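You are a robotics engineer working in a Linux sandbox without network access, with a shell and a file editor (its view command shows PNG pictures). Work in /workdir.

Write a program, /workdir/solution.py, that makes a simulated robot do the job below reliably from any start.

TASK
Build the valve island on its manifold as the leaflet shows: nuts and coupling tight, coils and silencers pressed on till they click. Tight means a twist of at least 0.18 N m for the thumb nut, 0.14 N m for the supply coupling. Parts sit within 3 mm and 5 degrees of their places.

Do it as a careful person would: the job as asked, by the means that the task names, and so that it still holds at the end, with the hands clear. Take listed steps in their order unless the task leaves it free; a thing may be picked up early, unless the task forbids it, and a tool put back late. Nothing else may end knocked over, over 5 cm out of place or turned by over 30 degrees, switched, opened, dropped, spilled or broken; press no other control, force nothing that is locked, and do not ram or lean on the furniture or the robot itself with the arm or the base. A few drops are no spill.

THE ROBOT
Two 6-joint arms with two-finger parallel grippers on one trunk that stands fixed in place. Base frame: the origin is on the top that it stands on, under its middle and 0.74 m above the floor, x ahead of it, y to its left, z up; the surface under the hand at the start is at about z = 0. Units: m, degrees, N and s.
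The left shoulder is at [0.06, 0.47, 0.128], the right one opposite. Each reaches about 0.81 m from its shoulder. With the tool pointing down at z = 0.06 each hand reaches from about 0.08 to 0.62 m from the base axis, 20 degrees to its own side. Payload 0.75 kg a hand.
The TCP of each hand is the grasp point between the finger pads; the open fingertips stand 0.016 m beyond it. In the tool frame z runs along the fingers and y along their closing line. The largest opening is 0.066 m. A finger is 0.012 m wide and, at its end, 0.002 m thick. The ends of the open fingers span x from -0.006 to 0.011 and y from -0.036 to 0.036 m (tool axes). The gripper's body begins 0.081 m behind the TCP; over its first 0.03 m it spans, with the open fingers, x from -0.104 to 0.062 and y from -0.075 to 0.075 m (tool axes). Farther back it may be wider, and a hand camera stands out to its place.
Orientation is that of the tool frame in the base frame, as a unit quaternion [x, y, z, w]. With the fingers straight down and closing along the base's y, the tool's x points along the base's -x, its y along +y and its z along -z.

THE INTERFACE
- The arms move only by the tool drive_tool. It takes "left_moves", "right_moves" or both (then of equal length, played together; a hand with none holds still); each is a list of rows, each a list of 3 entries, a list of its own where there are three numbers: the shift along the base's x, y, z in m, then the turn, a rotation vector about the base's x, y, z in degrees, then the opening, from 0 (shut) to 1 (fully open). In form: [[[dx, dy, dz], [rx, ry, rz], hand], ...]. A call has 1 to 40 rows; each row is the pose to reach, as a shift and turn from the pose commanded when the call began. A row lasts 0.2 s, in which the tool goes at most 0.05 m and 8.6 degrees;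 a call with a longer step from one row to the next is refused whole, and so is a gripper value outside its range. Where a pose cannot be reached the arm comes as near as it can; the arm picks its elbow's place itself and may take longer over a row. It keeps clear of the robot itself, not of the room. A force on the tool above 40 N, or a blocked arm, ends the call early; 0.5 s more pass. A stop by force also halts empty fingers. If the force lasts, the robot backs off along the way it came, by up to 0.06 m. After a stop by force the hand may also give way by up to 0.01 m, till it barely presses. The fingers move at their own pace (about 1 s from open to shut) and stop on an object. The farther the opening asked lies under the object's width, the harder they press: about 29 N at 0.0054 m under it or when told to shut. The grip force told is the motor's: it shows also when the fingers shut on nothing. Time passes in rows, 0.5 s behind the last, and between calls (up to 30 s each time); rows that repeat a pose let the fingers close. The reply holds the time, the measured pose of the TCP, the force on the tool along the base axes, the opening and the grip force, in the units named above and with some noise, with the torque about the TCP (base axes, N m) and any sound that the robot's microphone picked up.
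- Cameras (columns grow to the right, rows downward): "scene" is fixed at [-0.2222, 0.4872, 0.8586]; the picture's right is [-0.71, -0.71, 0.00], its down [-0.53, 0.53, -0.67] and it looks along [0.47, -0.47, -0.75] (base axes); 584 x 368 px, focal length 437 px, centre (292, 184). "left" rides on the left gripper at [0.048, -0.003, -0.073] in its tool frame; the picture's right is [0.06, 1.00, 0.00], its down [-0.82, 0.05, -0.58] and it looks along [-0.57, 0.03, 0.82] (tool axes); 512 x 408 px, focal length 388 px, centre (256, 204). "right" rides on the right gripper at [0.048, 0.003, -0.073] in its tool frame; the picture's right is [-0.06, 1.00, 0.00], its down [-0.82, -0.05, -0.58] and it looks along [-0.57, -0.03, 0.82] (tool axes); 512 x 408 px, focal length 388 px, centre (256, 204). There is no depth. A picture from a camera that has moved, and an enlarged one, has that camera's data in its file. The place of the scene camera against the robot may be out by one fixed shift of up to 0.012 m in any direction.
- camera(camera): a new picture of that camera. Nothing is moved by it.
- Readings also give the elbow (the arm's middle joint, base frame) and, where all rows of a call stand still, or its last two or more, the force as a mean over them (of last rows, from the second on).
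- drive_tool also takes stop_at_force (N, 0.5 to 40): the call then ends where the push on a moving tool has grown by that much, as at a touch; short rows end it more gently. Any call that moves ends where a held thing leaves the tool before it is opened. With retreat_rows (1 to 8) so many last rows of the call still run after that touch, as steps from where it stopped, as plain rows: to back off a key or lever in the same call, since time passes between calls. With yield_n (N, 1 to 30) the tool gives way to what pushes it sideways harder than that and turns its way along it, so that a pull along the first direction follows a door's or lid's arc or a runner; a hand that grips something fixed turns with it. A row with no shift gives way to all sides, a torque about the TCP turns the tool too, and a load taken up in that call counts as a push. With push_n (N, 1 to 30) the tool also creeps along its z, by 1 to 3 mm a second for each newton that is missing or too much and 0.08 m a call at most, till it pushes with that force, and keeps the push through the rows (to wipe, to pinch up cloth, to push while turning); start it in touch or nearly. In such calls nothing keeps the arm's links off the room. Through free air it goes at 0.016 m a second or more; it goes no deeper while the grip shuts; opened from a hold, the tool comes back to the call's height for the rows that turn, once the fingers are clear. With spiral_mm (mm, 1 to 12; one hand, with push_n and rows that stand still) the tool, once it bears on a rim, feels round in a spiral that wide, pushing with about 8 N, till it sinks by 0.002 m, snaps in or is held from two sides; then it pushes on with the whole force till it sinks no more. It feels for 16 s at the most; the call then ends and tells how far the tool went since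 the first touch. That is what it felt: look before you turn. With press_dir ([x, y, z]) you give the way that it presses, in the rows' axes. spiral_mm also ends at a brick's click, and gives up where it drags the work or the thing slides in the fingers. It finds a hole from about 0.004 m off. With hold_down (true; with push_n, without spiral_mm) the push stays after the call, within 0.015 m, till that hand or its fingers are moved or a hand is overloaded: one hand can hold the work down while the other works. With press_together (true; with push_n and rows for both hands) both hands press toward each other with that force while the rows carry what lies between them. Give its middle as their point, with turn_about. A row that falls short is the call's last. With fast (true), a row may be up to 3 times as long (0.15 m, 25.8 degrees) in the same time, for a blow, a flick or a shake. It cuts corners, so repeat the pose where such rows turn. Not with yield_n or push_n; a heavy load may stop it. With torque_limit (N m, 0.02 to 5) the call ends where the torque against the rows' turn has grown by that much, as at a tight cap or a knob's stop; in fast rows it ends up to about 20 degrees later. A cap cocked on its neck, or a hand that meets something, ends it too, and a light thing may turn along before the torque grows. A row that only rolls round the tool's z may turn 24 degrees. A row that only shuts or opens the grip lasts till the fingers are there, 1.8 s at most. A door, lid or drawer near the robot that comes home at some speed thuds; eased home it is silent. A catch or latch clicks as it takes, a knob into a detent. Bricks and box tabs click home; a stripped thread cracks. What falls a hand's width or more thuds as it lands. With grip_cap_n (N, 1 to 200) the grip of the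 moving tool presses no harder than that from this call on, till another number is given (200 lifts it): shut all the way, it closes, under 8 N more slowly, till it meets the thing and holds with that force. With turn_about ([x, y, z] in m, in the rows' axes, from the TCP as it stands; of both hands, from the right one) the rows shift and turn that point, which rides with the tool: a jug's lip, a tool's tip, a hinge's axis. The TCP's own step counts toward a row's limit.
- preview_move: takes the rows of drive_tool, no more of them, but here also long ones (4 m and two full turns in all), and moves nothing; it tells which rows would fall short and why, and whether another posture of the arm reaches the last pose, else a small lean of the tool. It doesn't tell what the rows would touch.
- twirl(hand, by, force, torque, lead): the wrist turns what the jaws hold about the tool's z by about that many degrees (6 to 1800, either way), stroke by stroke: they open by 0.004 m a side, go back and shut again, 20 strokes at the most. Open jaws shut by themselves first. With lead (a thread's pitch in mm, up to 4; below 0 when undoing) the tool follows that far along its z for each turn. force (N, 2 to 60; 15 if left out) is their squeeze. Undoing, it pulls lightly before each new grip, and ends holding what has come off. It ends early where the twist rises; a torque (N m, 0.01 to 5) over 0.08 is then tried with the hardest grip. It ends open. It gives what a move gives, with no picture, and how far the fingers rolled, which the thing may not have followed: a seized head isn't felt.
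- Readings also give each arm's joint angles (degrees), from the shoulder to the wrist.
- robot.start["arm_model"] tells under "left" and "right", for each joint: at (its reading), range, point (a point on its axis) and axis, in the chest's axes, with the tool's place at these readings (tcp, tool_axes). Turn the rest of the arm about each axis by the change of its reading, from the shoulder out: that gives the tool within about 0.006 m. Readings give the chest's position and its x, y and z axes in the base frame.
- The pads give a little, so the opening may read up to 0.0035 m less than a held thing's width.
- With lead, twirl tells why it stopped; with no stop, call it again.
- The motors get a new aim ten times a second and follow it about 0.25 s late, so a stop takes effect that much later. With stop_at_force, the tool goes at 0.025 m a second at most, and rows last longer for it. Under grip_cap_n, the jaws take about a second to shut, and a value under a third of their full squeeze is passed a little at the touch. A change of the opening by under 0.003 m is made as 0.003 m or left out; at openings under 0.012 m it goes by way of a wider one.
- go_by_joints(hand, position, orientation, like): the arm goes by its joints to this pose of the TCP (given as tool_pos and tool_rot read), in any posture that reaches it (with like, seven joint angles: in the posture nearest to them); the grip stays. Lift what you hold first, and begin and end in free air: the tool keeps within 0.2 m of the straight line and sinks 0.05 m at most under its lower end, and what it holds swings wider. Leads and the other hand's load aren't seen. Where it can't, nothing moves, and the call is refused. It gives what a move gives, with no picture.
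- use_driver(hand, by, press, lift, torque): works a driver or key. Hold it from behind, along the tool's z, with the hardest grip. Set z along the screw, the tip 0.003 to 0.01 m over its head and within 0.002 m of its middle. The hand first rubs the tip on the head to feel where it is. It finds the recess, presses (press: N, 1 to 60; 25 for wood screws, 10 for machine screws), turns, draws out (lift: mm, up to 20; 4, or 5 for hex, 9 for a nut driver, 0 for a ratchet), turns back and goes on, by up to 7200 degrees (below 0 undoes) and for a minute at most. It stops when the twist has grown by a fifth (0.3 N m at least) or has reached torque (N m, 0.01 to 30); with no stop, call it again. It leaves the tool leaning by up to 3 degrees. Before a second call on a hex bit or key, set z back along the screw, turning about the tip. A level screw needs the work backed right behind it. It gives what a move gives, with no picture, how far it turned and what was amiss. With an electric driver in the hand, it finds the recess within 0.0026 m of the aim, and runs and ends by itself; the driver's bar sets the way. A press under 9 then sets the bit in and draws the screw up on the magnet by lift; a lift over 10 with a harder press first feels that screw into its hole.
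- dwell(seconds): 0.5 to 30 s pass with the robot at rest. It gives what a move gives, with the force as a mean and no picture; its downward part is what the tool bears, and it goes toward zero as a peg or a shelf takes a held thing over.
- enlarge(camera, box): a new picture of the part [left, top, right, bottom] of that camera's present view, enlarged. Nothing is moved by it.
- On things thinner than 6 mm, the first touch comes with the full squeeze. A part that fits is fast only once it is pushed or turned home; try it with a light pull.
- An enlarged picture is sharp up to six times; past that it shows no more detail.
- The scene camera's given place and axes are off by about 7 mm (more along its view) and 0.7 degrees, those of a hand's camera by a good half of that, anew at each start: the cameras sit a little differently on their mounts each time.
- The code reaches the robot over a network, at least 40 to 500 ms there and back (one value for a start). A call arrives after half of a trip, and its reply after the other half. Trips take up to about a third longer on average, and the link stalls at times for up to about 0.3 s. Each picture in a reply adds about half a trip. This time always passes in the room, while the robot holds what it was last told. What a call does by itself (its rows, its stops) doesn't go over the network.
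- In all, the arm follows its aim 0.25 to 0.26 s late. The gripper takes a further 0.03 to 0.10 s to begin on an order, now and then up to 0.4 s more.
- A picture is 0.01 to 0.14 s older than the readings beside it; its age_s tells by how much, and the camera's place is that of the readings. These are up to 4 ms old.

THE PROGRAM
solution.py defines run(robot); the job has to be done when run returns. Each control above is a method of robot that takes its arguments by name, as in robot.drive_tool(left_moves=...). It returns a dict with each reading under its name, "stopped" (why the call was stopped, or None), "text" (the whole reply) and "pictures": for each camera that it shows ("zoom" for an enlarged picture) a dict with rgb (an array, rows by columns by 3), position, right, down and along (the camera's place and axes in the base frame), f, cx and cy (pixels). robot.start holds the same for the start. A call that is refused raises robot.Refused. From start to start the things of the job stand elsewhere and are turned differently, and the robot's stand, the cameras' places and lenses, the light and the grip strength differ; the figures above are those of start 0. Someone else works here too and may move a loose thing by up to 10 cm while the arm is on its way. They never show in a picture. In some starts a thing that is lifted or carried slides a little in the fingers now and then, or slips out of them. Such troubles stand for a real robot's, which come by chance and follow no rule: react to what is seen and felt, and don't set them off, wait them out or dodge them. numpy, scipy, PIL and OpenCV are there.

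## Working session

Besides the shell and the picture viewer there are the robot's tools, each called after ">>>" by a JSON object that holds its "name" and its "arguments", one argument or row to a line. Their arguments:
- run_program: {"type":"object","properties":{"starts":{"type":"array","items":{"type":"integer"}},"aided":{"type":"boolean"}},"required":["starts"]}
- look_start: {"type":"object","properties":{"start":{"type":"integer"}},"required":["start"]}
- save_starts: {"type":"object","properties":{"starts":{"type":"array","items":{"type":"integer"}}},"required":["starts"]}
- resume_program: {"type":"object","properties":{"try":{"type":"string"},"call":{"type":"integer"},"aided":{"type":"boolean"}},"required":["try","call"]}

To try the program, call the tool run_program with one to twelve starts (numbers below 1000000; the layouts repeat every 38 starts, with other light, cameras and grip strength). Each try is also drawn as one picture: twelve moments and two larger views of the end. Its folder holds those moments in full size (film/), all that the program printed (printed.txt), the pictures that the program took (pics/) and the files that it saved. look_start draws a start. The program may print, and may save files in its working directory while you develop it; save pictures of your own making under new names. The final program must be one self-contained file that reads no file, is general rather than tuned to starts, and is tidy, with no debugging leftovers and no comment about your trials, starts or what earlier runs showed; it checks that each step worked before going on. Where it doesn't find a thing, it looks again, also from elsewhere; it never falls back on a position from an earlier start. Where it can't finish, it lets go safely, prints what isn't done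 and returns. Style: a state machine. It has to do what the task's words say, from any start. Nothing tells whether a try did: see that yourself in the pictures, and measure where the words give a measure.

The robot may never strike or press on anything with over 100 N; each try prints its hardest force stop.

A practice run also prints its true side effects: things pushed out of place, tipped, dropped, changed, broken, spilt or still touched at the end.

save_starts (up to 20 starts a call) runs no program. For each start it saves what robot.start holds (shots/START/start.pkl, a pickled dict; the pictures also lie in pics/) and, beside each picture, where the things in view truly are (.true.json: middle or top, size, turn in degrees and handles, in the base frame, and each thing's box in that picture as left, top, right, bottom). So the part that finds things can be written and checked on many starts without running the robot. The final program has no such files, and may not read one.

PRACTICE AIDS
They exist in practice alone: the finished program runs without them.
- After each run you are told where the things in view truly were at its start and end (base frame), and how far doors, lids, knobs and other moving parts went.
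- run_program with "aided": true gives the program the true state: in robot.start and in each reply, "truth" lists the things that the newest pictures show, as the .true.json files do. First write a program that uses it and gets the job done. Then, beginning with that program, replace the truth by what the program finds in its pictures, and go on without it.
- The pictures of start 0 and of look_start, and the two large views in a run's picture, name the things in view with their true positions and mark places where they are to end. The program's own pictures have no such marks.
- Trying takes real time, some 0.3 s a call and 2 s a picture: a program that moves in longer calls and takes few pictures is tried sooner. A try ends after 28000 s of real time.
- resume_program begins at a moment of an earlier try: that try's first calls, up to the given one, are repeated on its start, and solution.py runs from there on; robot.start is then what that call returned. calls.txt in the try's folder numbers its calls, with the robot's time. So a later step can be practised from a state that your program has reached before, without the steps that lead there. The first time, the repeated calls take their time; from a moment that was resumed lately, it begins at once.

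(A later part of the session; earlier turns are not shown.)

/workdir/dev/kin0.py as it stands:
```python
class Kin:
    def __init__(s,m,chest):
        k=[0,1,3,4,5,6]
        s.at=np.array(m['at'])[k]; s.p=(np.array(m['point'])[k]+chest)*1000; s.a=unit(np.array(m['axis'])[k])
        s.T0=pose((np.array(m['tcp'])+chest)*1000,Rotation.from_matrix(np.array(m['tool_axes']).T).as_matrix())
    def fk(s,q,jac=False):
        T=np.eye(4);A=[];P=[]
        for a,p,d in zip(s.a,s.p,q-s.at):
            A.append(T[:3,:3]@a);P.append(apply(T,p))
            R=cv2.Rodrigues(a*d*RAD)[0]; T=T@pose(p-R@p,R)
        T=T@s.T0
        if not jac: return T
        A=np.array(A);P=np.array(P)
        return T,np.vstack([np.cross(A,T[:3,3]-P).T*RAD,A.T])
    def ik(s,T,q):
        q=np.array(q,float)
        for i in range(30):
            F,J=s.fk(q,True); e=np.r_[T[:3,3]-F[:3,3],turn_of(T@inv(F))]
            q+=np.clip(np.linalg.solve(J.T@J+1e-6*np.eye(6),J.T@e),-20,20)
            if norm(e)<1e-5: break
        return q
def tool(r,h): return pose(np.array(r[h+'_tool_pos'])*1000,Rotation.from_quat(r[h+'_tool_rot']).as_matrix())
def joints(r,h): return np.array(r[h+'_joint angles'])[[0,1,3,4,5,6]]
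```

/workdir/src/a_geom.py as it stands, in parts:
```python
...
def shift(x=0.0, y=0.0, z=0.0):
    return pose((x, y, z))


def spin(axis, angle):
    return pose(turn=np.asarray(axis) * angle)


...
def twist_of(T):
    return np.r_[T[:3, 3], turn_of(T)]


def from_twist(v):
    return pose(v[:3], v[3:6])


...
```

View /workdir/dev/a.png

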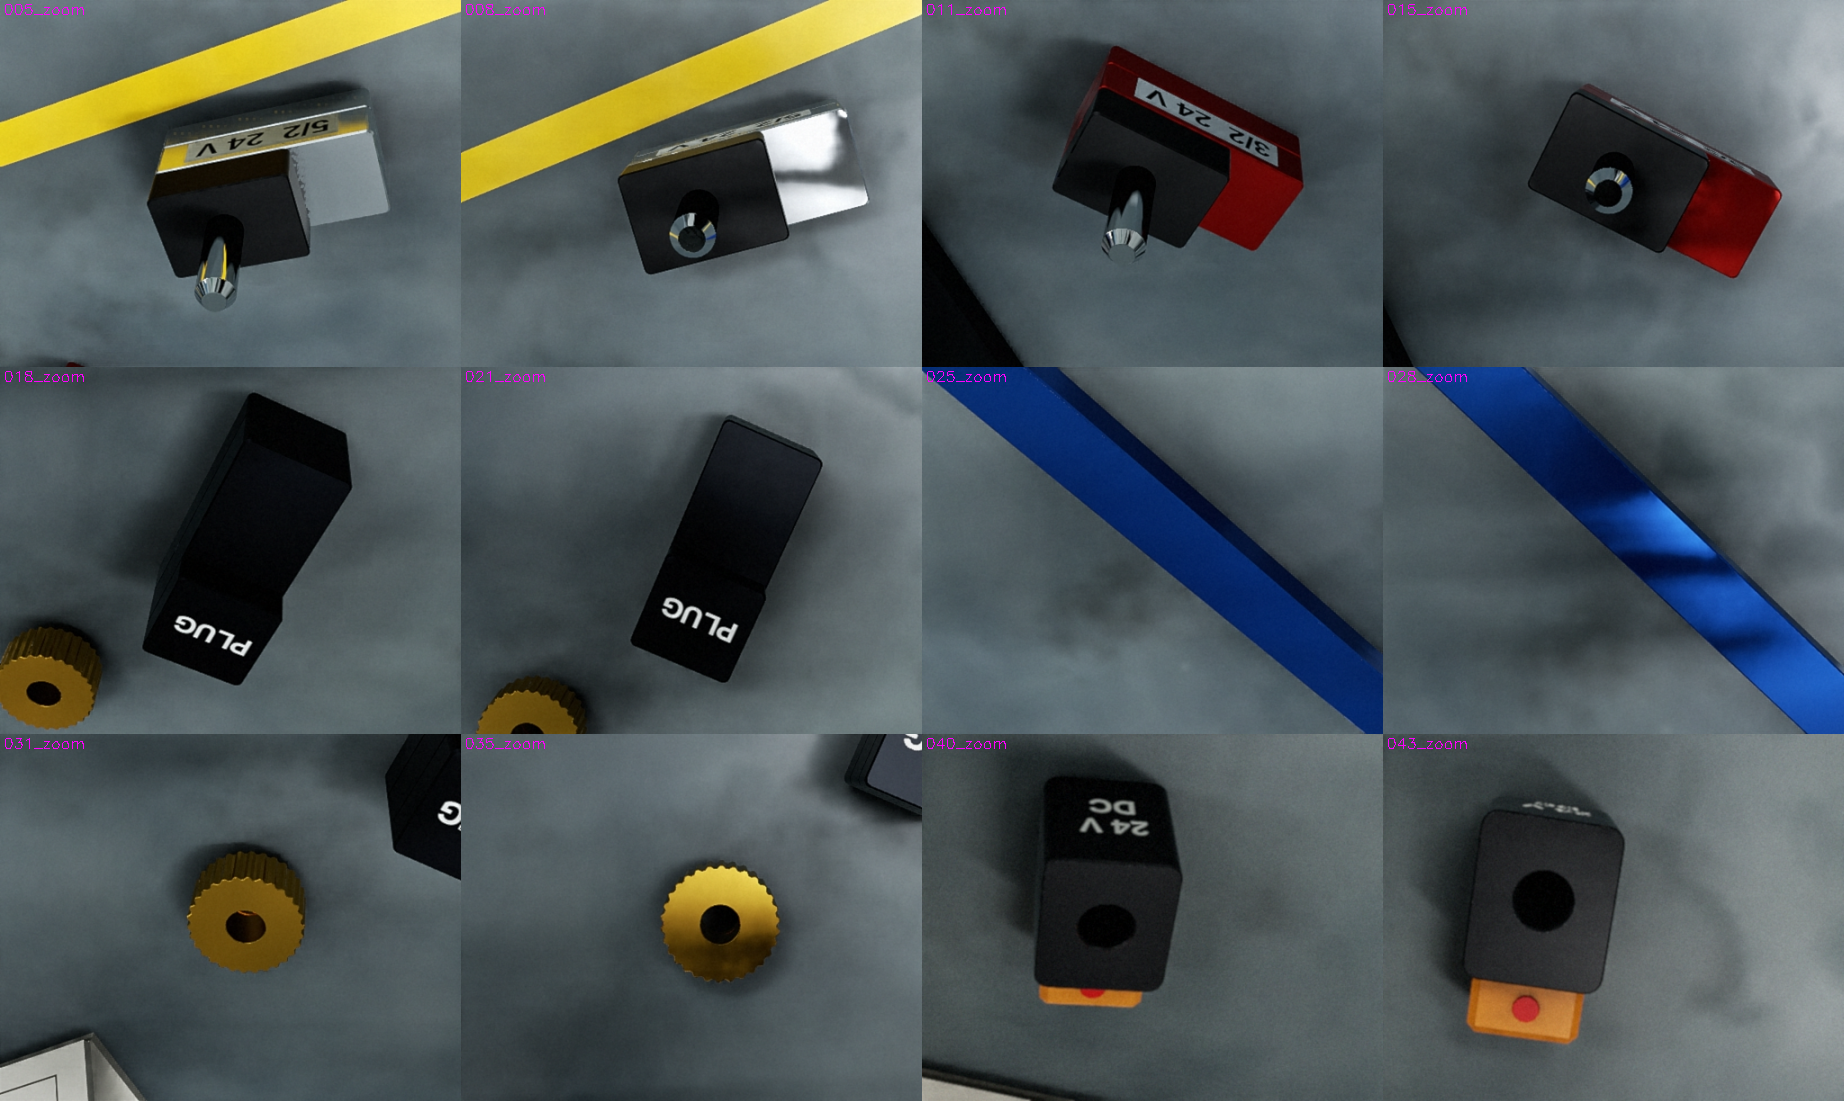

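View /workdir/dev/b.png

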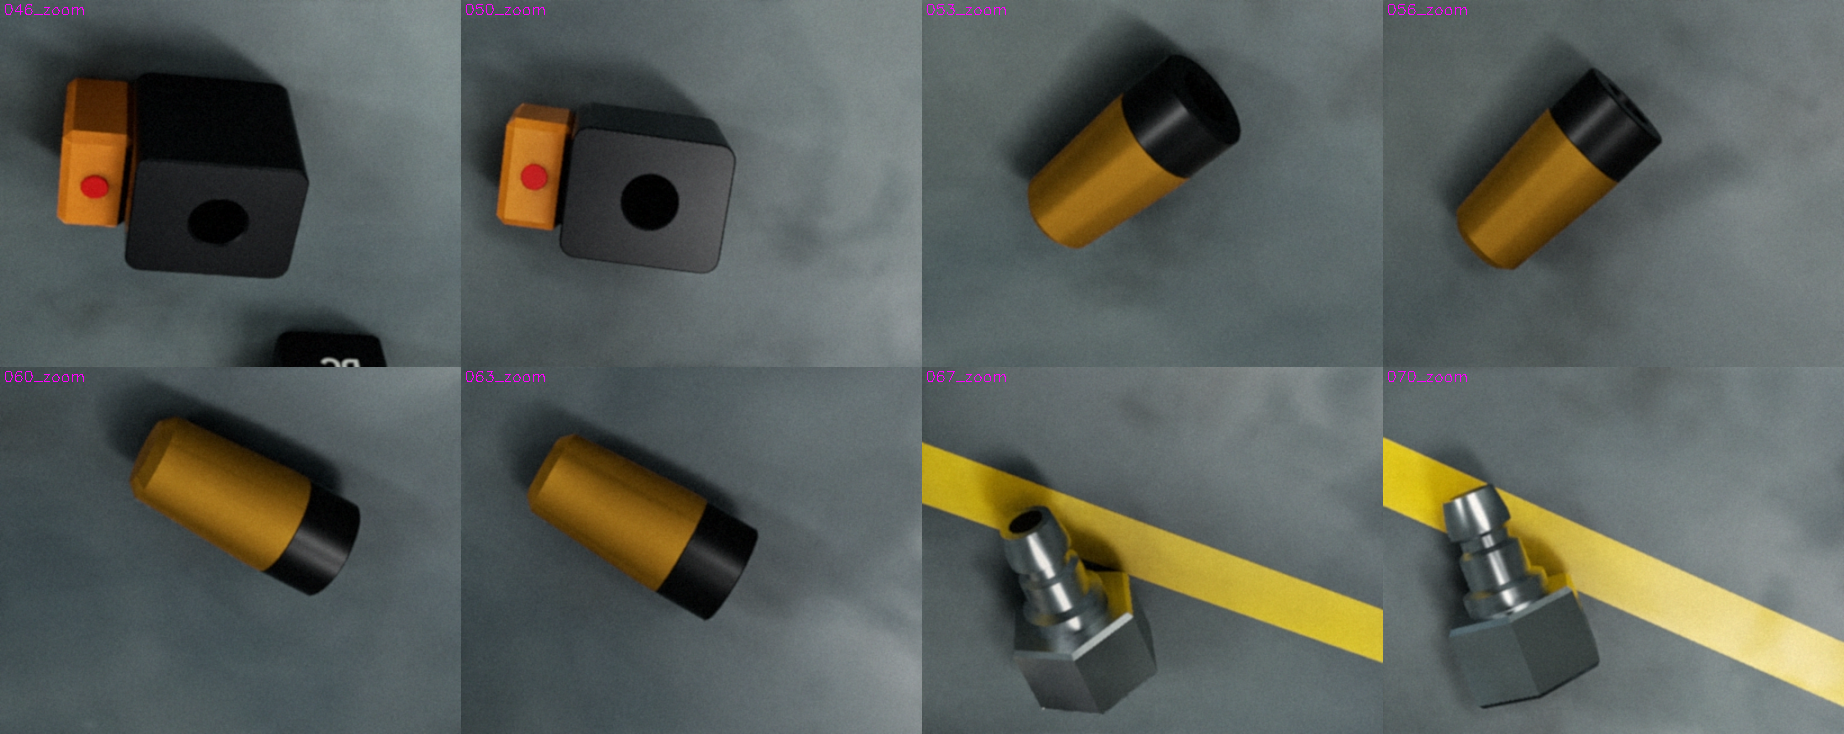

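```bash
cd /workdir/dev; cat > t8.py <<'E'
from ba import *
from scipy.optimize import least_squares
MP,G=pickle.load(open('man_groups2.pkl','rb'))
D=[]
for g in G:
    cam=g['pics'][0][3]
    D.append(dict(run=g['run'],h=g['h'],q=g['q'],C=inv(cam)@g['T'],cam=cam,tool=tool(g['state'],g['h']),j=joints(g['state'],g['h']),F=np.array(g['state'][g['h']+'_force']),T=g['T'],off=g['off']))
pickle.dump((MP,D),open('kin_data.pkl','wb'))
for d in D: print(d['run'],d['h'][0],'%.2f'%d['q'],d['j'],twist_of(spin(Z,93)@shift(-302,68)@d['T']))
E
python3 t8.py
```

```text
007_start0 l 0.78 [ 57.8  48.1  13.9  15.8 124.9  66.5] [-11.6    4.06 -10.09   4.32   2.83   1.4 ]
007_start0 l 0.78 [ 75.5  42.7  32.2   0.4 105.4  75.2] [-3.45  9.58  3.64  2.9   2.54  1.04]
007_start0 l 0.68 [ 84.8  37.4  52.5 -15.1  90.6  84.1] [ 2.66 10.94 10.31  3.76  2.28  0.54]
007_start0 l 0.76 [67.2 25.  75.6  0.6 79.3 67.6] [-2.05  1.12 -4.53  2.96  3.09 -0.62]
007_start0 l 0.53 [ 71.   57.3  15.2   0.2 105.4  71.3] [-4.1   5.98  0.87  3.15  2.91  1.41]
007_start0 l 0.80 [69.6 47.1 46.2  0.1 90.2 69.6] [-0.57  2.26 -1.    2.95  2.82 -0.12]
007_start0 l 0.80 [66.6 34.5 55.8  3.1 89.4 22. ] [-1.49  3.86 -3.82  3.47  2.58 -0.19]
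007_start0 l 0.77 [ 61.4  34.1  58.3   1.9  89.1 -29.1] [-3.8  -1.28 -6.66  4.52  3.11 -0.16]
007_start0 l 0.50 [ 64.5  54.6  15.1  -4.8 118.5 -28.1] [-12.37  -0.32  -4.22   4.83   3.34   1.39]
007_start0 l 0.74 [ 59.2  47.5  38.8  -0.5  96.7 -75.9] [-5.7  -5.2  -7.88  3.21  3.15  0.29]
007_start0 l 0.59 [ 58.8  55.7  16.    0.4 106.7 -93.4] [-8.16 -2.95 -7.33  3.23  3.56  0.72]
007_start0 l 0.77 [ 59.   25.5  75.9   0.1  81.1 -31.6] [-3.5  -5.88 -9.36  4.24  3.18 -0.71]
007_start0 l 0.81 [ 72.3  46.1  34.4  -2.3 101.   72.1] [-3.42  7.24  1.59  2.97  2.72  0.73]
007_start0 l 0.74 [ 72.3  56.1  15.5  -2.1 109.   85.5] [-5.2   6.5   1.45  2.76  2.75  1.17]
007_start0 l 0.60 [ 72.2  57.6  13.7  -1.9 110.3  86.7] [-6.67  5.59  1.21  2.84  2.71  1.46]
007_start0 l 0.69 [ 72.2  57.4  13.4  -1.8 110.4  86.8] [-7.71  5.57  0.25  3.15  2.9   1.55]
007_start0 l 0.82 [67.5 23.1 82.8  9.1 57.8 63.9] [ 2.4   0.16 -3.39  3.13  2.88 -1.07]
007_start0 r 0.76 [ 55.6  33.9  45.1  21.2 113.8  62.3] [22.9  13.66  1.66  3.96 -4.45  3.46]
007_start0 r 0.71 [72.1 18.1 75.4  0.3 88.4 71.3] [16.49 16.53 11.27  3.14 -3.5   3.5 ]
007_start0 r 0.63 [ 83.9  13.4  87.4 -15.7  78.1  86.8] [10.11 19.46 17.9   4.15 -2.52  3.45]
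007_start0 r 0.71 [69.8 36.2 56.2  0.2 86.4 70.1] [13.59 12.85 12.03  3.17 -3.47  3.44]
007_start0 r 0.72 [ 61.1  10.1 100.2   0.5  70.7  61. ] [14.41  8.57  1.22  2.33 -4.12  4.53]
007_start0 r 0.79 [64.7 22.1 82.8  0.  73.9 64.9] [13.69 10.67  6.31  2.77 -3.77  4.24]
007_start0 r 0.74 [62.7 16.3 89.2  0.4 76.  17.4] [11.78  9.38  3.61  2.9  -3.75  4.44]
007_start0 r 0.72 [ 55.   15.7  88.6   1.8  77.3 -35.6] [12.27  4.95 -0.64  4.09 -4.14  4.3 ]
007_start0 r 0.71 [ 63.5  39.   46.4 -12.5 114.7 -30.2] [11.7  10.63  7.38  5.15 -3.93  2.85]
007_start0 r 0.68 [ 52.6  25.6  75.1   0.2  81.5 -82.1] [13.6   0.6   0.33  2.88 -4.25  4.13]
007_start0 r 0.62 [  52.6   30.7   61.4    1.2   86.6 -117.4] [16.9   0.14  1.85  2.32 -4.42  3.66]
007_start0 r 0.67 [ 59.3  26.1  74.6  -0.7  81.8 -31.2] [10.65  6.47  3.23  4.43 -3.83  3.98]
007_start0 r 0.76 [68.8 22.6 77.2 -2.7 83.3 69.4] [14.5  13.68  9.42  2.91 -3.6   3.8 ]
007_start0 r 0.75 [ 68.2  29.5  63.3  -1.6  86.3 113.2] [18.62 12.41 10.07  3.42 -3.82  3.35]
007_start0 r 0.70 [ 64.1  42.   44.5  -0.4  93.8 153.8] [18.71  7.45  9.43  4.57 -3.62  3.13]
007_start0 r 0.77 [ 61.    7.  104.6  12.6  53.7  55.3] [13.22  5.59  0.41  2.09 -3.75  5.09]
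007_start0 r 0.77 [ 71.2  40.8  47.6  -6.4 108.9  69.4] [13.64 13.91 14.42  3.4  -3.43  3.13]
007_start38 l 0.63 [ 57.3  47.2  14.5  14.4 123.9  65. ] [-13.25   3.97  -4.89   3.78   3.72   1.12]
007_start38 l 0.76 [ 75.6  43.2  31.8   0.4 106.6  75.4] [-1.48  8.88 10.36  2.76  2.42  0.48]
007_start38 l 0.66 [ 84.8  37.2  52.7 -15.2  90.   84.5] [ 4.24  9.24 16.86  3.74  2.38  0.04]
007_start38 l 0.74 [67.2 25.3 75.1  0.5 79.5 67.6] [-0.98 -0.11  2.74  2.85  2.85 -1.19]
007_start38 l 0.53 [ 71.2  56.5  17.1   0.  104.5  71.4] [-9.14  4.08  1.41  2.42  4.14  0.85]
007_start38 l 0.82 [69.6 47.4 45.5  0.1 90.4 69.5] [ 0.66  2.36  6.04  2.86  2.67 -0.63]
007_start38 l 0.78 [66.7 34.6 55.8  2.8 89.5 21.5] [-0.55  2.59  3.01  3.3   2.51 -0.74]
007_start38 l 0.74 [ 61.3  33.9  58.6   2.   88.9 -28.8] [-3.63 -3.07 -0.11  4.25  3.2  -0.71]
007_start38 l 0.62 [ 64.4  55.   15.5  -4.4 118.8 -27.8] [-13.13  -4.85  -7.37   3.3    4.79   0.74]
007_start38 l 0.70 [ 58.9  47.5  37.9   0.5  96.9 -75.9] [-6.74 -6.39 -0.61  2.97  3.44 -0.32]
007_start38 l 0.57 [ 58.6  56.4  14.6   1.1 107.9 -90.8] [-12.37  -5.46  -2.64   2.92   4.06   0.24]
007_start38 l 0.75 [ 59.1  25.3  75.9  -0.1  81.  -31. ] [-3.16 -7.86 -2.81  3.97  3.3  -1.22]
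007_start38 l 0.79 [ 72.4  46.1  34.4  -2.4 101.2  71.8] [-2.06  6.47  8.36  2.94  2.62  0.19]
007_start38 l 0.80 [ 72.3  55.7  18.2  -2.  107.8  84.7] [-2.62  6.18  8.27  2.88  2.64  0.54]
007_start38 l 0.80 [ 72.1  56.   16.3  -2.  108.7  87.7] [-3.49  6.61  7.99  2.9   2.67  0.65]
007_start38 l 0.80 [ 72.1  56.   16.3  -2.  108.7  87.8] [-3.5   6.54  7.99  2.89  2.68  0.64]
007_start38 l 0.78 [67.4 22.7 83.   9.1 57.9 64. ] [ 1.02  0.08  3.4   3.24  2.78 -1.58]
007_start38 r 0.78 [ 55.4  33.4  46.1  21.2 113.6  61.6] [21.67 10.01  2.68  3.84 -4.45  3.81]
007_start38 r 0.75 [72.2 18.3 75.   0.5 88.4 71.9] [15.4  13.14 11.62  2.91 -3.56  3.84]
007_start38 r 0.67 [ 84.   13.4  87.5 -15.8  78.1  86.4] [ 9.08 15.72 16.97  3.74 -2.56  3.82]
007_start38 r 0.75 [69.7 36.1 56.1  0.1 86.2 70.3] [12.66  9.89 12.05  2.96 -3.47  3.84]
007_start38 r 0.76 [ 61.4  10.5 100.1   0.3  70.8  61.3] [13.59  4.72  1.56  2.04 -4.19  4.87]
007_start38 r 0.83 [64.5 21.6 83.4  0.2 73.6 64.6] [12.88  7.16  6.27  2.5  -3.85  4.6 ]
007_start38 r 0.76 [62.9 16.  89.7  0.5 75.6 17.4] [13.1   6.56  4.13  2.86 -3.84  4.86]
007_start38 r 0.76 [ 55.   15.7  88.4   1.6  77.5 -35.6] [15.58  3.88  0.25  4.13 -4.26  4.63]
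007_start38 r 0.77 [ 63.5  39.2  46.2 -12.5 114.8 -30.1] [14.56  9.41  9.11  5.18 -4.03  3.21]
007_start38 r 0.71 [ 52.6  25.9  74.9   0.3  81.6 -82.2] [16.42  1.83  0.97  3.05 -4.15  4.47]
007_start38 r 0.68 [  52.5   30.6   61.5    1.5   86.8 -117.4] [18.36  3.18  2.12  2.65 -4.3   4.03]
007_start38 r 0.73 [ 59.5  26.2  74.3  -1.   82.2 -30.9] [13.74  5.93  4.3   4.44 -3.99  4.31]
007_start38 r 0.81 [68.8 22.6 77.2 -2.8 83.  69.4] [13.25 10.33  9.21  2.73 -3.6   4.15]
007_start38 r 0.80 [ 68.4  29.4  63.6  -1.7  86.1 113.2] [15.58 10.72 10.29  3.11 -3.71  3.69]
007_start38 r 0.77 [ 64.   41.6  45.2  -0.6  93.3 153.8] [15.32  7.95  9.66  4.39 -3.38  3.49]
007_start38 r 0.80 [ 60.9   6.9 105.1  13.   53.5  55.1] [12.39  1.75  0.86  1.89 -3.82  5.49]
007_start38 r 0.80 [ 71.3  41.2  46.9  -6.6 109.3  69.2] [12.43 10.46 14.21  3.05 -3.41  3.39]
```

```bash
cd /workdir/dev; cat > t9.py <<'E'
from ba import *
from scipy.optimize import least_squares
MP,D=pickle.load(open('kin_data.pkl','rb'))
def grav(K,q):
    # unit gravity moments about each joint for point masses at elbow, wrist, tool
    T,J=K.fk(q,True)
    return J[2]/RAD/1000
for run in ('007_start0','007_start38'):
    st=pickle.load(open(f'/workdir/shots/{run.split("start")[1]}/start.pkl','rb'))
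    K={h:Kin(st['arm_model'][h],np.array(st['chest position'])) for h in('left','right')}
    d=[x for x in D if x['run']==run and x['q']>0.69]
    for mode in (0,1):
      def res(p):
        M=shift(p[0],p[1],0)@spin(Z,p[2]);out=[]
        for x in d:
            o=3+18*(x['h']=='right');k=K[x['h']]
            q=k.ik(x['tool'],x['j'])
            g=grav(k,q)
            Tt=k.fk(q+p[o:o+6]+mode*p[o+12:o+18]*g)
            e=twist_of(inv(M)@Tt@inv(x['tool'])@x['cam']@from_twist(p[o+6:o+12])@x['C'])
            out.append(e*[1,1,1,5,5,5])
        pr=np.r_[0,0,0,np.tile(np.r_[[.1]*6,[.15]*3,[1]*3,[.05]*6],2)]
        return np.r_[np.ravel(out),p*pr]
      r=least_squares(res,np.r_[302,-68,-93,np.zeros(36)])
      p=r.x;print(run,mode,'M',p[:3]);
      for o in(3,21):print(' dq',p[o:o+6],'cam',p[o+6:o+12],'flex',p[o+12:o+18])
      e=r.fun[:len(d)*6].reshape(-1,6)/[1,1,1,5,5,5];print(' rms',e.std(0))
    if run=='007_start38':
      for x,ee in zip(d,e):print(x['h'][0],x['j'],ee)
E
python3 t9.py
```

```text
007_start0 0 M [300.49 -68.23 -90.11]
 dq [-1.73 -0.04  0.79  4.15 -1.42  1.17] cam [ 3.49 -0.17 -6.97 -0.23 -0.65 -0.3 ] flex [ 0.  0. -0.  0.  0.  0.]
 dq [-1.44  0.37 -0.19  4.76 -1.71 -1.23] cam [-1.39 -5.33 -1.92 -0.42  0.37  0.26] flex [0. 0. 0. 0. 0. 0.]
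 rms [0.74 0.52 0.46 0.66 0.28 0.19]
007_start0 1 M [300.49 -69.82 -90.32]
 dq [-1.64  1.25  2.64  4.12 -1.76  0.93] cam [  3.65   2.05 -10.15  -0.29  -0.61  -0.38] flex [ 0.    1.56  6.6   9.52 -4.47  0.14]
 dq [-1.53 -0.08  1.65  4.79 -1.93 -1.13] cam [-1.48 -5.11 -2.17 -0.46  0.36  0.26] flex [ 0.   -0.4   4.72  0.38 -1.18  0.18]
 rms [0.87 0.7  0.64 0.58 0.3  0.2 ]
007_start38 0 M [302.06 -68.42 -90.21]
 dq [-1.85  0.01  0.28  4.08 -1.13  1.3 ] cam [ 3.83 -5.97  0.44 -0.34 -0.37 -0.41] flex [-0. -0.  0.  0. -0.  0.]
 dq [-1.63  0.55 -0.37  4.67 -1.68 -1.17] cam [-2.04 -3.25 -0.41 -0.55  0.36  0.5 ] flex [0. 0. 0. 0. 0. 0.]
 rms [0.59 0.54 0.56 0.56 0.27 0.17]
007_start38 1 M [301.63 -68.97 -90.31]
 dq [-1.82  0.83  0.84  4.1  -0.94  1.27] cam [ 3.71 -6.29  0.76 -0.37 -0.39 -0.42] flex [ 0.    1.33  2.82 -6.55 -6.15  0.06]
 dq [-1.61  0.39  0.86  4.69 -1.94 -1.07] cam [-2.07 -2.75 -1.16 -0.58  0.36  0.49] flex [ 0.   -0.12  3.07  0.74  0.64  0.08]
 rms [0.61 0.51 0.59 0.53 0.27 0.18]
l [ 75.6  43.2  31.8   0.4 106.6  75.4] [ 0.57 -0.32  0.55 -0.35  0.02 -0.01]
l [67.2 25.3 75.1  0.5 79.5 67.6] [ 0.02 -1.17 -0.3  -0.05  0.01  0.14]
l [69.6 47.4 45.5  0.1 90.4 69.5] [-0.48  0.02  0.33 -0.08 -0.19  0.15]
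l [66.7 34.6 55.8  2.8 89.5 21.5] [ 0.74  0.23 -0.7  -0.09 -0.56 -0.05]
l [ 61.3  33.9  58.6   2.   88.9 -28.8] [ 0.11  0.38 -0.18  0.67  0.07  0.09]
l [ 58.9  47.5  37.9   0.5  96.9 -75.9] [-0.24  0.01  0.79 -0.6   0.57 -0.12]
l [ 59.1  25.3  75.9  -0.1  81.  -31. ] [ 0.17  0.15 -0.66  0.53  0.09  0.17]
l [ 72.4  46.1  34.4  -2.4 101.2  71.8] [-0.02 -0.35  0.35 -0.15 -0.12  0.  ]
l [ 72.3  55.7  18.2  -2.  107.8  84.7] [-0.03  0.19  0.17  0.01  0.06 -0.11]
l [ 72.1  56.   16.3  -2.  108.7  87.7] [-0.22  0.52  0.03  0.1   0.13 -0.16]
l [ 72.1  56.   16.3  -2.  108.7  87.8] [-0.24  0.43  0.04  0.08  0.14 -0.16]
l [67.4 22.7 83.   9.1 57.9 64. ] [ 0.4  -0.09 -0.14  0.04  0.18  0.18]
r [ 55.4  33.4  46.1  21.2 113.6  61.6] [-1.9  -0.14  0.1   1.14  0.07  0.09]
r [72.2 18.3 75.   0.5 88.4 71.9] [-0.19 -1.24  0.42 -0.51 -0.11  0.02]
r [69.7 36.1 56.1  0.1 86.2 70.3] [-0.16  0.38 -1.13 -0.26  0.15  0.09]
r [ 61.4  10.5 100.1   0.3  70.8  61.3] [ 1.19 -0.55 -0.09 -0.52 -0.26 -0.3 ]
r [64.5 21.6 83.4  0.2 73.6 64.6] [ 0.6  -0.23 -0.2  -0.3   0.01 -0.17]
r [62.9 16.  89.7  0.5 75.6 17.4] [ 0.2  -0.28 -0.54 -0.42  0.37  0.02]
r [ 55.   15.7  88.4   1.6  77.5 -35.6] [-1.07  0.19  0.63  0.71  0.15 -0.13]
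r [ 63.5  39.2  46.2 -12.5 114.8 -30.1] [ 0.6   0.13  0.03  0.71 -0.31  0.18]
r [ 52.6  25.9  74.9   0.3  81.6 -82.2] [-0.62 -0.36  1.42 -0.55 -0.1   0.09]
r [ 59.5  26.2  74.3  -1.   82.2 -30.9] [-0.52  0.4  -0.45  0.62  0.2  -0.09]
r [68.8 22.6 77.2 -2.8 83.  69.4] [ 0.57 -0.46 -0.66 -0.49 -0.02 -0.04]
r [ 68.4  29.4  63.6  -1.7  86.1 113.2] [ 0.45  0.22 -0.02  0.12 -0.64 -0.04]
r [ 64.   41.6  45.2  -0.6  93.3 153.8] [-0.47  1.24  1.03  1.37 -0.61  0.25]
r [ 60.9   6.9 105.1  13.   53.5  55.1] [-0.02  0.69  0.85 -0.16  0.14 -0.48]
r [ 71.3  41.2  46.9  -6.6 109.3  69.2] [ 0.57 -0.   -0.73 -0.67 -0.11  0.38]
```

```bash
cd /workdir/dev; cat e3.py t2.py; python3 - <<'E'
import pickle
L=pickle.load(open('/workdir/runs/008_start0/log.pkl','rb'))
for i in (12,30): print(L[i]['kw'],L[i]['r']['text'],list(L[i]['r'].keys()))
print(L[0]['r']['arm_model'])
E
```

```text
def run(robot):
    b=Bot(robot); T=robot.start['truth']
    try:
        b.go('right',[0.3,-0.47,0.25],DOWN)
        b.go('left',[0.28,0.1,0.2],DOWN)
        for op in (1,0.7,0.5,0.36,0.2,0):
            b.rel('left',[0,0,0],op=op,hold=3); b.cam('left'); b.zoom('left',[128,60,384,264])
        b.rel('left',[0,0,0],op=0.5,hold=3)
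        # right camera looks at the left hand's fingers
        R=rz(90)@ry(-45)@DOWN
        c=np.array([0.28,0.1,0.23])
        b.go('right',aim(c,R,0.24),R,hold=2)
        for yaw in (0,-45,-90,45,90):
            b.go('left',[0.28,0.1,0.2],rz(yaw)@DOWN,hold=2); im=b.cam('right'); b.zoom_at('right',im,c,1.8)
        b.go('right',[0.3,-0.47,0.25],DOWN)
        b.go('left',[0.30,-0.02,0.11],DOWN,op=1,hold=2)
        for ax in range(3):
            for st in (0.0005,0.002):
                for sg in (1,-1,-1,1):
                    for k in range(5):
                        d=np.zeros(3);d[ax]=sg*st
                        b.rel('left',d)
        b.cam('left')
        for k in range(4): b.call('dwell',seconds=1.0)
    finally: b.save()
from util import *
load_src(['a_geom'],globals()); exec(open('kin0.py').read())
L=load_run('/workdir/runs/008_start0')
s=L[0]['r'];h='left'
K=Kin(s['arm_model'][h],np.array([0,0,0.128]))
C=tool(s,h)
print(twist_of(inv(K.fk(joints(s,h)))@C))
for i,e in enumerate(L):
    if e['name'] in('drive_tool','dwell'):
        if h+'_moves' in e['kw']:
            d,w,_=e['kw'][h+'_moves'][-1]
            C=pose(C[:3,3]+np.array(d)*1000,Rotation.from_rotvec(w,degrees=True).as_matrix()@C[:3,:3])
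        r=e['r'];q0=joints(r,h);T=tool(r,h)
        F,J=K.fk(q0,True)
        # fuse
        W=np.r_[[1/0.1]*3,[1/0.06]*3]
        er=np.r_[T[:3,3]-F[:3,3],turn_of(T@inv(F))]
        q=q0+np.linalg.lstsq(np.vstack([J*W[:,None],np.eye(6)/0.04]),np.r_[er*W,np.zeros(6)],rcond=None)[0]
        qc=K.ik(C,q)
        tau=J[:3].T@np.array(r[h+'_force'])/RAD/1000+J[3:].T@np.array(r[h+'_torque'])
        if i<42 or 60<=i<82 or i>118: print(i,q,qc-q,tau)
{'left_moves': [[[0.0, 0.0, 0.0], [0.0, 0.0, 0.0], 0.36], [[0.0, 0.0, 0.0], [0.0, 0.0, 0.0], 0.36], [[0.0, 0.0, 0.0], [0.0, 0.0, 0.0], 0.36], [[0.0, 0.0, 0.0], [0.0, 0.0, 0.0], 0.36]]} clock: 11.3
left_tool_pos: [0.28, 0.101, 0.2047]
left_tool_rot: [-0.001, 1.0, -0.004, 0.004]
left_force: [1.3, -0.8, 2.0]
left_mean force: [1.18, -1.78, 2.44]
left_torque: [0.15, 0.06, 0.01]
left_gripper_width: 0.024
left_gripper_force: 0.0
left_joint angles: [59.2, 13.4, 0.0, 77.0, -0.1, 89.1, 59.3]
left_elbow: [0.125, 0.3611, 0.406]
right_tool_pos: [0.3014, -0.4729, 0.2528]
right_tool_rot: [0.002, 1.0, 0.006, -0.006]
right_force: [3.3, -0.6, 0.0]
right_mean force: [3.07, 0.37, 0.62]
right_torque: [-0.04, -0.09, -0.01]
right_gripper_width: 0.066
right_gripper_force: 0.1
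right_joint angles: [-1.2, -21.6, 0.0, 107.1, 0.7, 95.3, -1.0]
right_elbow: [0.005, -0.469, 0.429]
left joints allow a turn about the tool's z of: [230.0, -110.0]
chest position: [0.0, 0.0, 0.1281]
chest axes: [[1.0, 0.0, 0.0], [0.0, 1.0, 0.0], [0.0, 0.0, 1.0]] ['stopped', 'text', 'clock', 'left_tool_pos', 'left_tool_rot', 'left_force', 'left_mean force', 'left_torque', 'left_gripper_width', 'left_gripper_force', 'left_joint angles', 'left_elbow', 'right_tool_pos', 'right_tool_rot', 'right_force', 'right_mean force', 'right_torque', 'right_gripper_width', 'right_gripper_force', 'right_joint angles', 'right_elbow', "left joints allow a turn about the tool's z of", 'chest position', 'chest axes', 'truth', 'pictures']
{'camera': 'right'} taken ['stopped', 'text', 'taken', 'truth', 'pictures']
{'left': {'at': [51.06, 13.39, 0.0, 68.62, -0.01, 98.68, 51.02], 'range': [[-175.0, 175.0], [-104.0, 70.0], [0.0, 0.0], [2.0, 178.0], [-175.0, 175.0], [-105.0, 126.0], [-175.0, 175.0]], 'point': [[0.06, 0.47, -0.048], [0.06, 0.47, 0.0], [0.06, 0.47, 0.0], [0.1401, 0.3709, 0.2781], [0.2645, 0.2168, 0.3059], [0.3268, 0.1398, 0.3198], [0.326, 0.1408, 0.215]], 'axis': [[0.0, 0.0, -1.0], [0.7779, 0.6284, 0.0], [0.0, 0.0, 0.0], [0.7779, 0.6284, 0.0], [-0.6223, 0.7703, -0.139], [0.7778, 0.6285, 0.0002], [0.0074, -0.0095, 0.9999]], 'slides': [False, False, False, False, False, False, False], 'tcp': [0.3254, 0.1417, 0.12], 'tool_axes': [[-1.0, -0.0001, 0.0066], [-0.0001, 1.0, 0.0095], [-0.0066, 0.0095, -0.9999]]}, 'right': {'at': [51.51, 15.61, 0.0, 65.43, -0.03, 99.66, 51.45], 'range': [[-175.0, 175.0], [-104.0, 70.0], [0.0, 0.0], [2.0, 178.0], [-175.0, 175.0], [-105.0, 126.0], [-175.0, 175.0]], 'point': [[0.06, -0.47, -0.048], [0.06, -0.47, 0.0], [0.06, -0.47, 0.0], [0.1459, -0.3619, 0.273],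 [0.2689, -0.2073, 0.3041], [0.3303, -0.13, 0.3197], [0.3296, -0.131, 0.215]], 'axis': [[0.0, 0.0, 1.0], [-0.7828, 0.6223, 0.0], [0.0, 0.0, 0.0], [-0.7828, 0.6223, 0.0], [0.6147, 0.7732, 0.1559], [-0.7827, 0.6224, -0.0005], [-0.0071, -0.0097, -0.9999]], 'slides': [False, False, False, False, False, False, False], 'tcp': [0.329, -0.1319, 0.12], 'tool_axes': [[-1.0, -0.0002, 0.0063], [-0.0003, 1.0, -0.0097], [-0.0063, -0.0097, -0.9999]]}}
```

```bash
cd /workdir/dev; python3 t2.py | awk 'NR%2==1' | head -50
```

```text
[-0.25  0.21 -0.17  0.09  0.07 -0.06]
2 [59.02 13.31 76.41  0.01 89.83 58.99] [ 0.19  0.72  0.53  0.19 -0.8   0.17] [-0.46 -0.88 -1.01 -0.25 -0.2  -0.  ]
6 [59.18 13.32 76.7  -0.12 89.56 59.22] [ 0.02  0.71  0.23  0.32 -0.54 -0.06] [-0.15 -0.65 -0.73 -0.03 -0.13  0.02]
12 [59.24 13.38 76.94 -0.09 89.07 59.3 ] [-0.04  0.65 -0.01  0.29 -0.05 -0.15] [-0.31 -0.6  -0.72 -0.17 -0.11  0.01]
18 [59.29 13.42 76.98 -0.01 89.07 59.39] [-0.09  0.61 -0.05  0.21 -0.05 -0.23] [ 0.24 -0.27  0.09  0.06  0.12 -0.01]
22 [59.31 13.51 76.9  -0.11 89.28 59.39] [-0.11  0.52  0.03  0.31 -0.26 -0.24] [-0.27 -0.21  0.27 -0.06  0.23  0.02]
26 [59.2  14.5  76.95  0.32 89.35 14.04] [ 0.22  0.62 -0.29 -0.55 -0.19  0.12] [-0.04  0.19  1.52  0.03  0.97 -0.  ]
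32 [ 59.41  15.11  74.9   -0.78  91.57 104.29] [-0.31  0.44 -0.15  0.82 -0.47 -0.26] [-0.49  0.35  1.55 -0.25  0.89 -0.02]
38 [ 59.56  15.09  76.08  -0.6   89.61 149.51] [-0.46 -0.96  1.17  1.13 -1.66 -0.43] [-0.43  0.12 -0.17 -0.25 -0.23 -0.02]
40 [63.4  42.19 47.7   1.12 90.89 63.63] [-0.09  1.34 -2.43  0.5   1.33 -0.28] [0.2  0.84 2.52 0.04 2.07 0.01]
60 [63.59 42.72 47.3   1.12 91.09 63.59] [-0.41  1.04 -2.45  0.5   1.32 -0.36] [0.15 1.22 2.51 0.05 1.88 0.03]
62 [63.13 43.09 46.15  1.1  91.56 63.21] [-0.32  1.29 -2.44  0.51  1.38 -0.34] [0.13 1.4  2.88 0.01 2.18 0.02]
64 [62.81 43.69 44.99  1.09 92.1  62.8 ] [-0.37  1.34 -2.48  0.51  1.4  -0.28] [-0.09  1.11  2.77 -0.06  2.28  0.04]
66 [62.78 43.7  44.99  1.16 92.09 62.82] [ 0.03  0.68 -1.28  0.45  0.85  0.04] [-0.19 -0.97 -1.16 -0.11 -0.65 -0.02]
68 [63.09 43.63 45.74  1.2  91.88 63.19] [ 0.09  0.13 -0.89  0.41  0.53  0.03] [-0.01 -0.88 -1.5  -0.01 -1.01 -0.02]
70 [63.57 43.61 46.92  1.19 91.32 63.62] [-0.02 -0.45 -0.98  0.43  0.58 -0.03] [-0.39 -0.6  -1.94 -0.16 -1.61  0.  ]
72 [63.93 43.5  48.53  1.17 90.54 63.89] [-0.01 -0.91 -1.53  0.45  0.88  0.05] [-0.2  -0.92 -2.93 -0.05 -2.4  -0.03]
74 [64.36 43.31 49.29  1.16 90.19 64.3 ] [-0.06 -1.28 -1.29  0.47  0.76  0.01] [-0.41 -0.78 -2.72 -0.17 -2.29 -0.02]
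76 [64.37 43.31 49.21  1.17 90.22 64.3 ] [-0.44 -0.73 -2.22  0.46  1.19 -0.36] [ 0.35  1.31  0.76  0.15 -0.03  0.04]
78 [63.98 43.3  48.01  1.21 90.71 63.91] [-0.42 -0.14 -2.06  0.41  1.2  -0.33] [0.24 1.51 1.9  0.07 1.02 0.04]
80 [63.7  43.29 47.79  1.17 90.81 63.68] [-0.35  0.01 -2.11  0.44  1.22 -0.31] [-0.06  0.57  0.67 -0.06  0.32 -0.  ]
119 [63.72 44.79 46.4   1.22 91.61 63.73] [-0.35 -1.34 -1.    0.39  0.55 -0.33] [ 0.37 -0.56 -2.48  0.18 -2.25  0.01]
121 [63.67 44.74 46.5   1.17 91.53 63.71] [-0.3  -1.28 -1.3   0.44  0.82 -0.3 ] [-0.46 -0.58 -2.31 -0.17 -2.08  0.  ]
123 [63.64 44.66 46.52  1.21 91.56 63.71] [-0.28 -1.19 -1.53  0.41  0.99 -0.29] [-0.1   0.56 -0.54 -0.04 -0.96 -0.  ]
125 [63.63 44.58 46.6   1.2  91.5  63.7 ] [-0.27 -1.11 -1.6   0.41  1.05 -0.29] [-0.47 -1.04 -2.73 -0.13 -2.26  0.06]
127 [63.63 44.49 46.81  1.19 91.53 63.66] [-0.26 -1.03 -1.6   0.42  0.82 -0.26] [-0.37 -1.03 -2.93 -0.14 -2.42 -0.04]
129 [63.61 44.41 46.99  1.18 91.3  63.7 ] [-0.25 -0.95 -1.59  0.43  0.85 -0.29] [-0.26 -1.24 -2.92 -0.07 -2.29  0.02]
131 [63.61 44.38 46.99  1.18 91.31 63.7 ] [-0.25 -0.93 -1.38  0.43  0.65 -0.3 ] [-0.25  0.15 -1.16 -0.07 -1.26  0.02]
133 [63.61 44.33 46.99  1.19 91.28 63.69] [-0.24 -0.89 -1.18  0.42  0.48 -0.3 ] [ 0.15 -0.4  -1.69  0.07 -1.49  0.02]
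135 [63.61 44.28 47.08  1.18 91.1  63.69] [-0.24 -0.83 -1.27  0.44  0.67 -0.3 ] [ 0.29 -0.78 -1.97  0.12 -1.55  0.  ]
137 [63.61 44.24 47.1   1.18 91.09 63.7 ] [-0.25 -0.79 -1.49  0.44  0.86 -0.3 ] [-0.33 -0.81 -2.15 -0.11 -1.75  0.01]
139 [63.6  44.21 47.11  1.19 91.09 63.69] [-0.23 -0.76 -1.7   0.43  1.06 -0.29] [-0.21  0.39 -0.38 -0.09 -0.63 -0.05]
141 [63.59 44.18 46.82  1.2  91.63 63.62] [-0.22 -0.69 -2.24  0.42  1.32 -0.19] [-0.39  1.35  1.19 -0.13  0.4  -0.01]
143 [63.58 44.17 46.32  1.18 92.24 63.62] [-0.21 -0.62 -2.61  0.44  1.52 -0.17] [-0.27  1.42  1.25 -0.1   0.41 -0.  ]
145 [63.58 44.1  45.82  1.2  92.62 63.69] [-0.21 -0.55 -2.11  0.41  1.14 -0.25] [ 0.23  0.59  0.17  0.08 -0.19  0.01]
147 [63.57 44.05 46.07  1.19 92.21 63.62] [-0.2  -0.56 -1.49  0.43  0.74 -0.19] [-0.34 -0.51 -1.64 -0.11 -1.36 -0.02]
149 [63.56 43.99 46.63  1.22 91.54 63.61] [-0.2  -0.53 -1.22  0.4   0.61 -0.21] [-0.2  -0.62 -2.17 -0.05 -1.87  0.  ]
151 [63.57 43.93 47.24  1.19 90.72 63.61] [-0.2  -0.5  -1.04  0.43  0.66 -0.23] [ 0.33 -0.94 -2.27  0.15 -1.77  0.03]
153 [63.55 43.85 48.81  1.21 89.63 63.63] [-0.18 -0.41 -1.85  0.41  0.98 -0.27] [ 0.07 -0.94 -2.09  0.05 -1.55  0.03]
155 [63.55 43.82 48.81  1.21 89.39 63.63] [-0.19 -0.39 -1.84  0.41  1.22 -0.27] [-0.24  0.63 -0.14 -0.1  -0.59  0.01]
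157 [63.55 43.8  48.49  1.18 90.09 63.6 ] [-0.18 -0.37 -2.29  0.44  1.29 -0.22] [ 0.34  1.35  1.42  0.09  0.62 -0.  ]
159 [63.55 43.77 47.69  1.19 90.79 63.6 ] [-0.18 -0.32 -2.28  0.42  1.36 -0.2 ] [0.58 1.76 1.73 0.18 0.7  0.02]
162 [63.54 43.78 47.51  1.2  90.82 63.6 ] [-0.17 -0.33 -2.11  0.41  1.33 -0.2 ] [-0.46  0.6   0.63 -0.16  0.26  0.01]
164 [63.53 43.7  47.49  1.18 90.87 63.6 ] [-0.17 -0.24 -2.09  0.43  1.28 -0.2 ] [ 0.27  0.37  0.1   0.09 -0.14  0.02]
```

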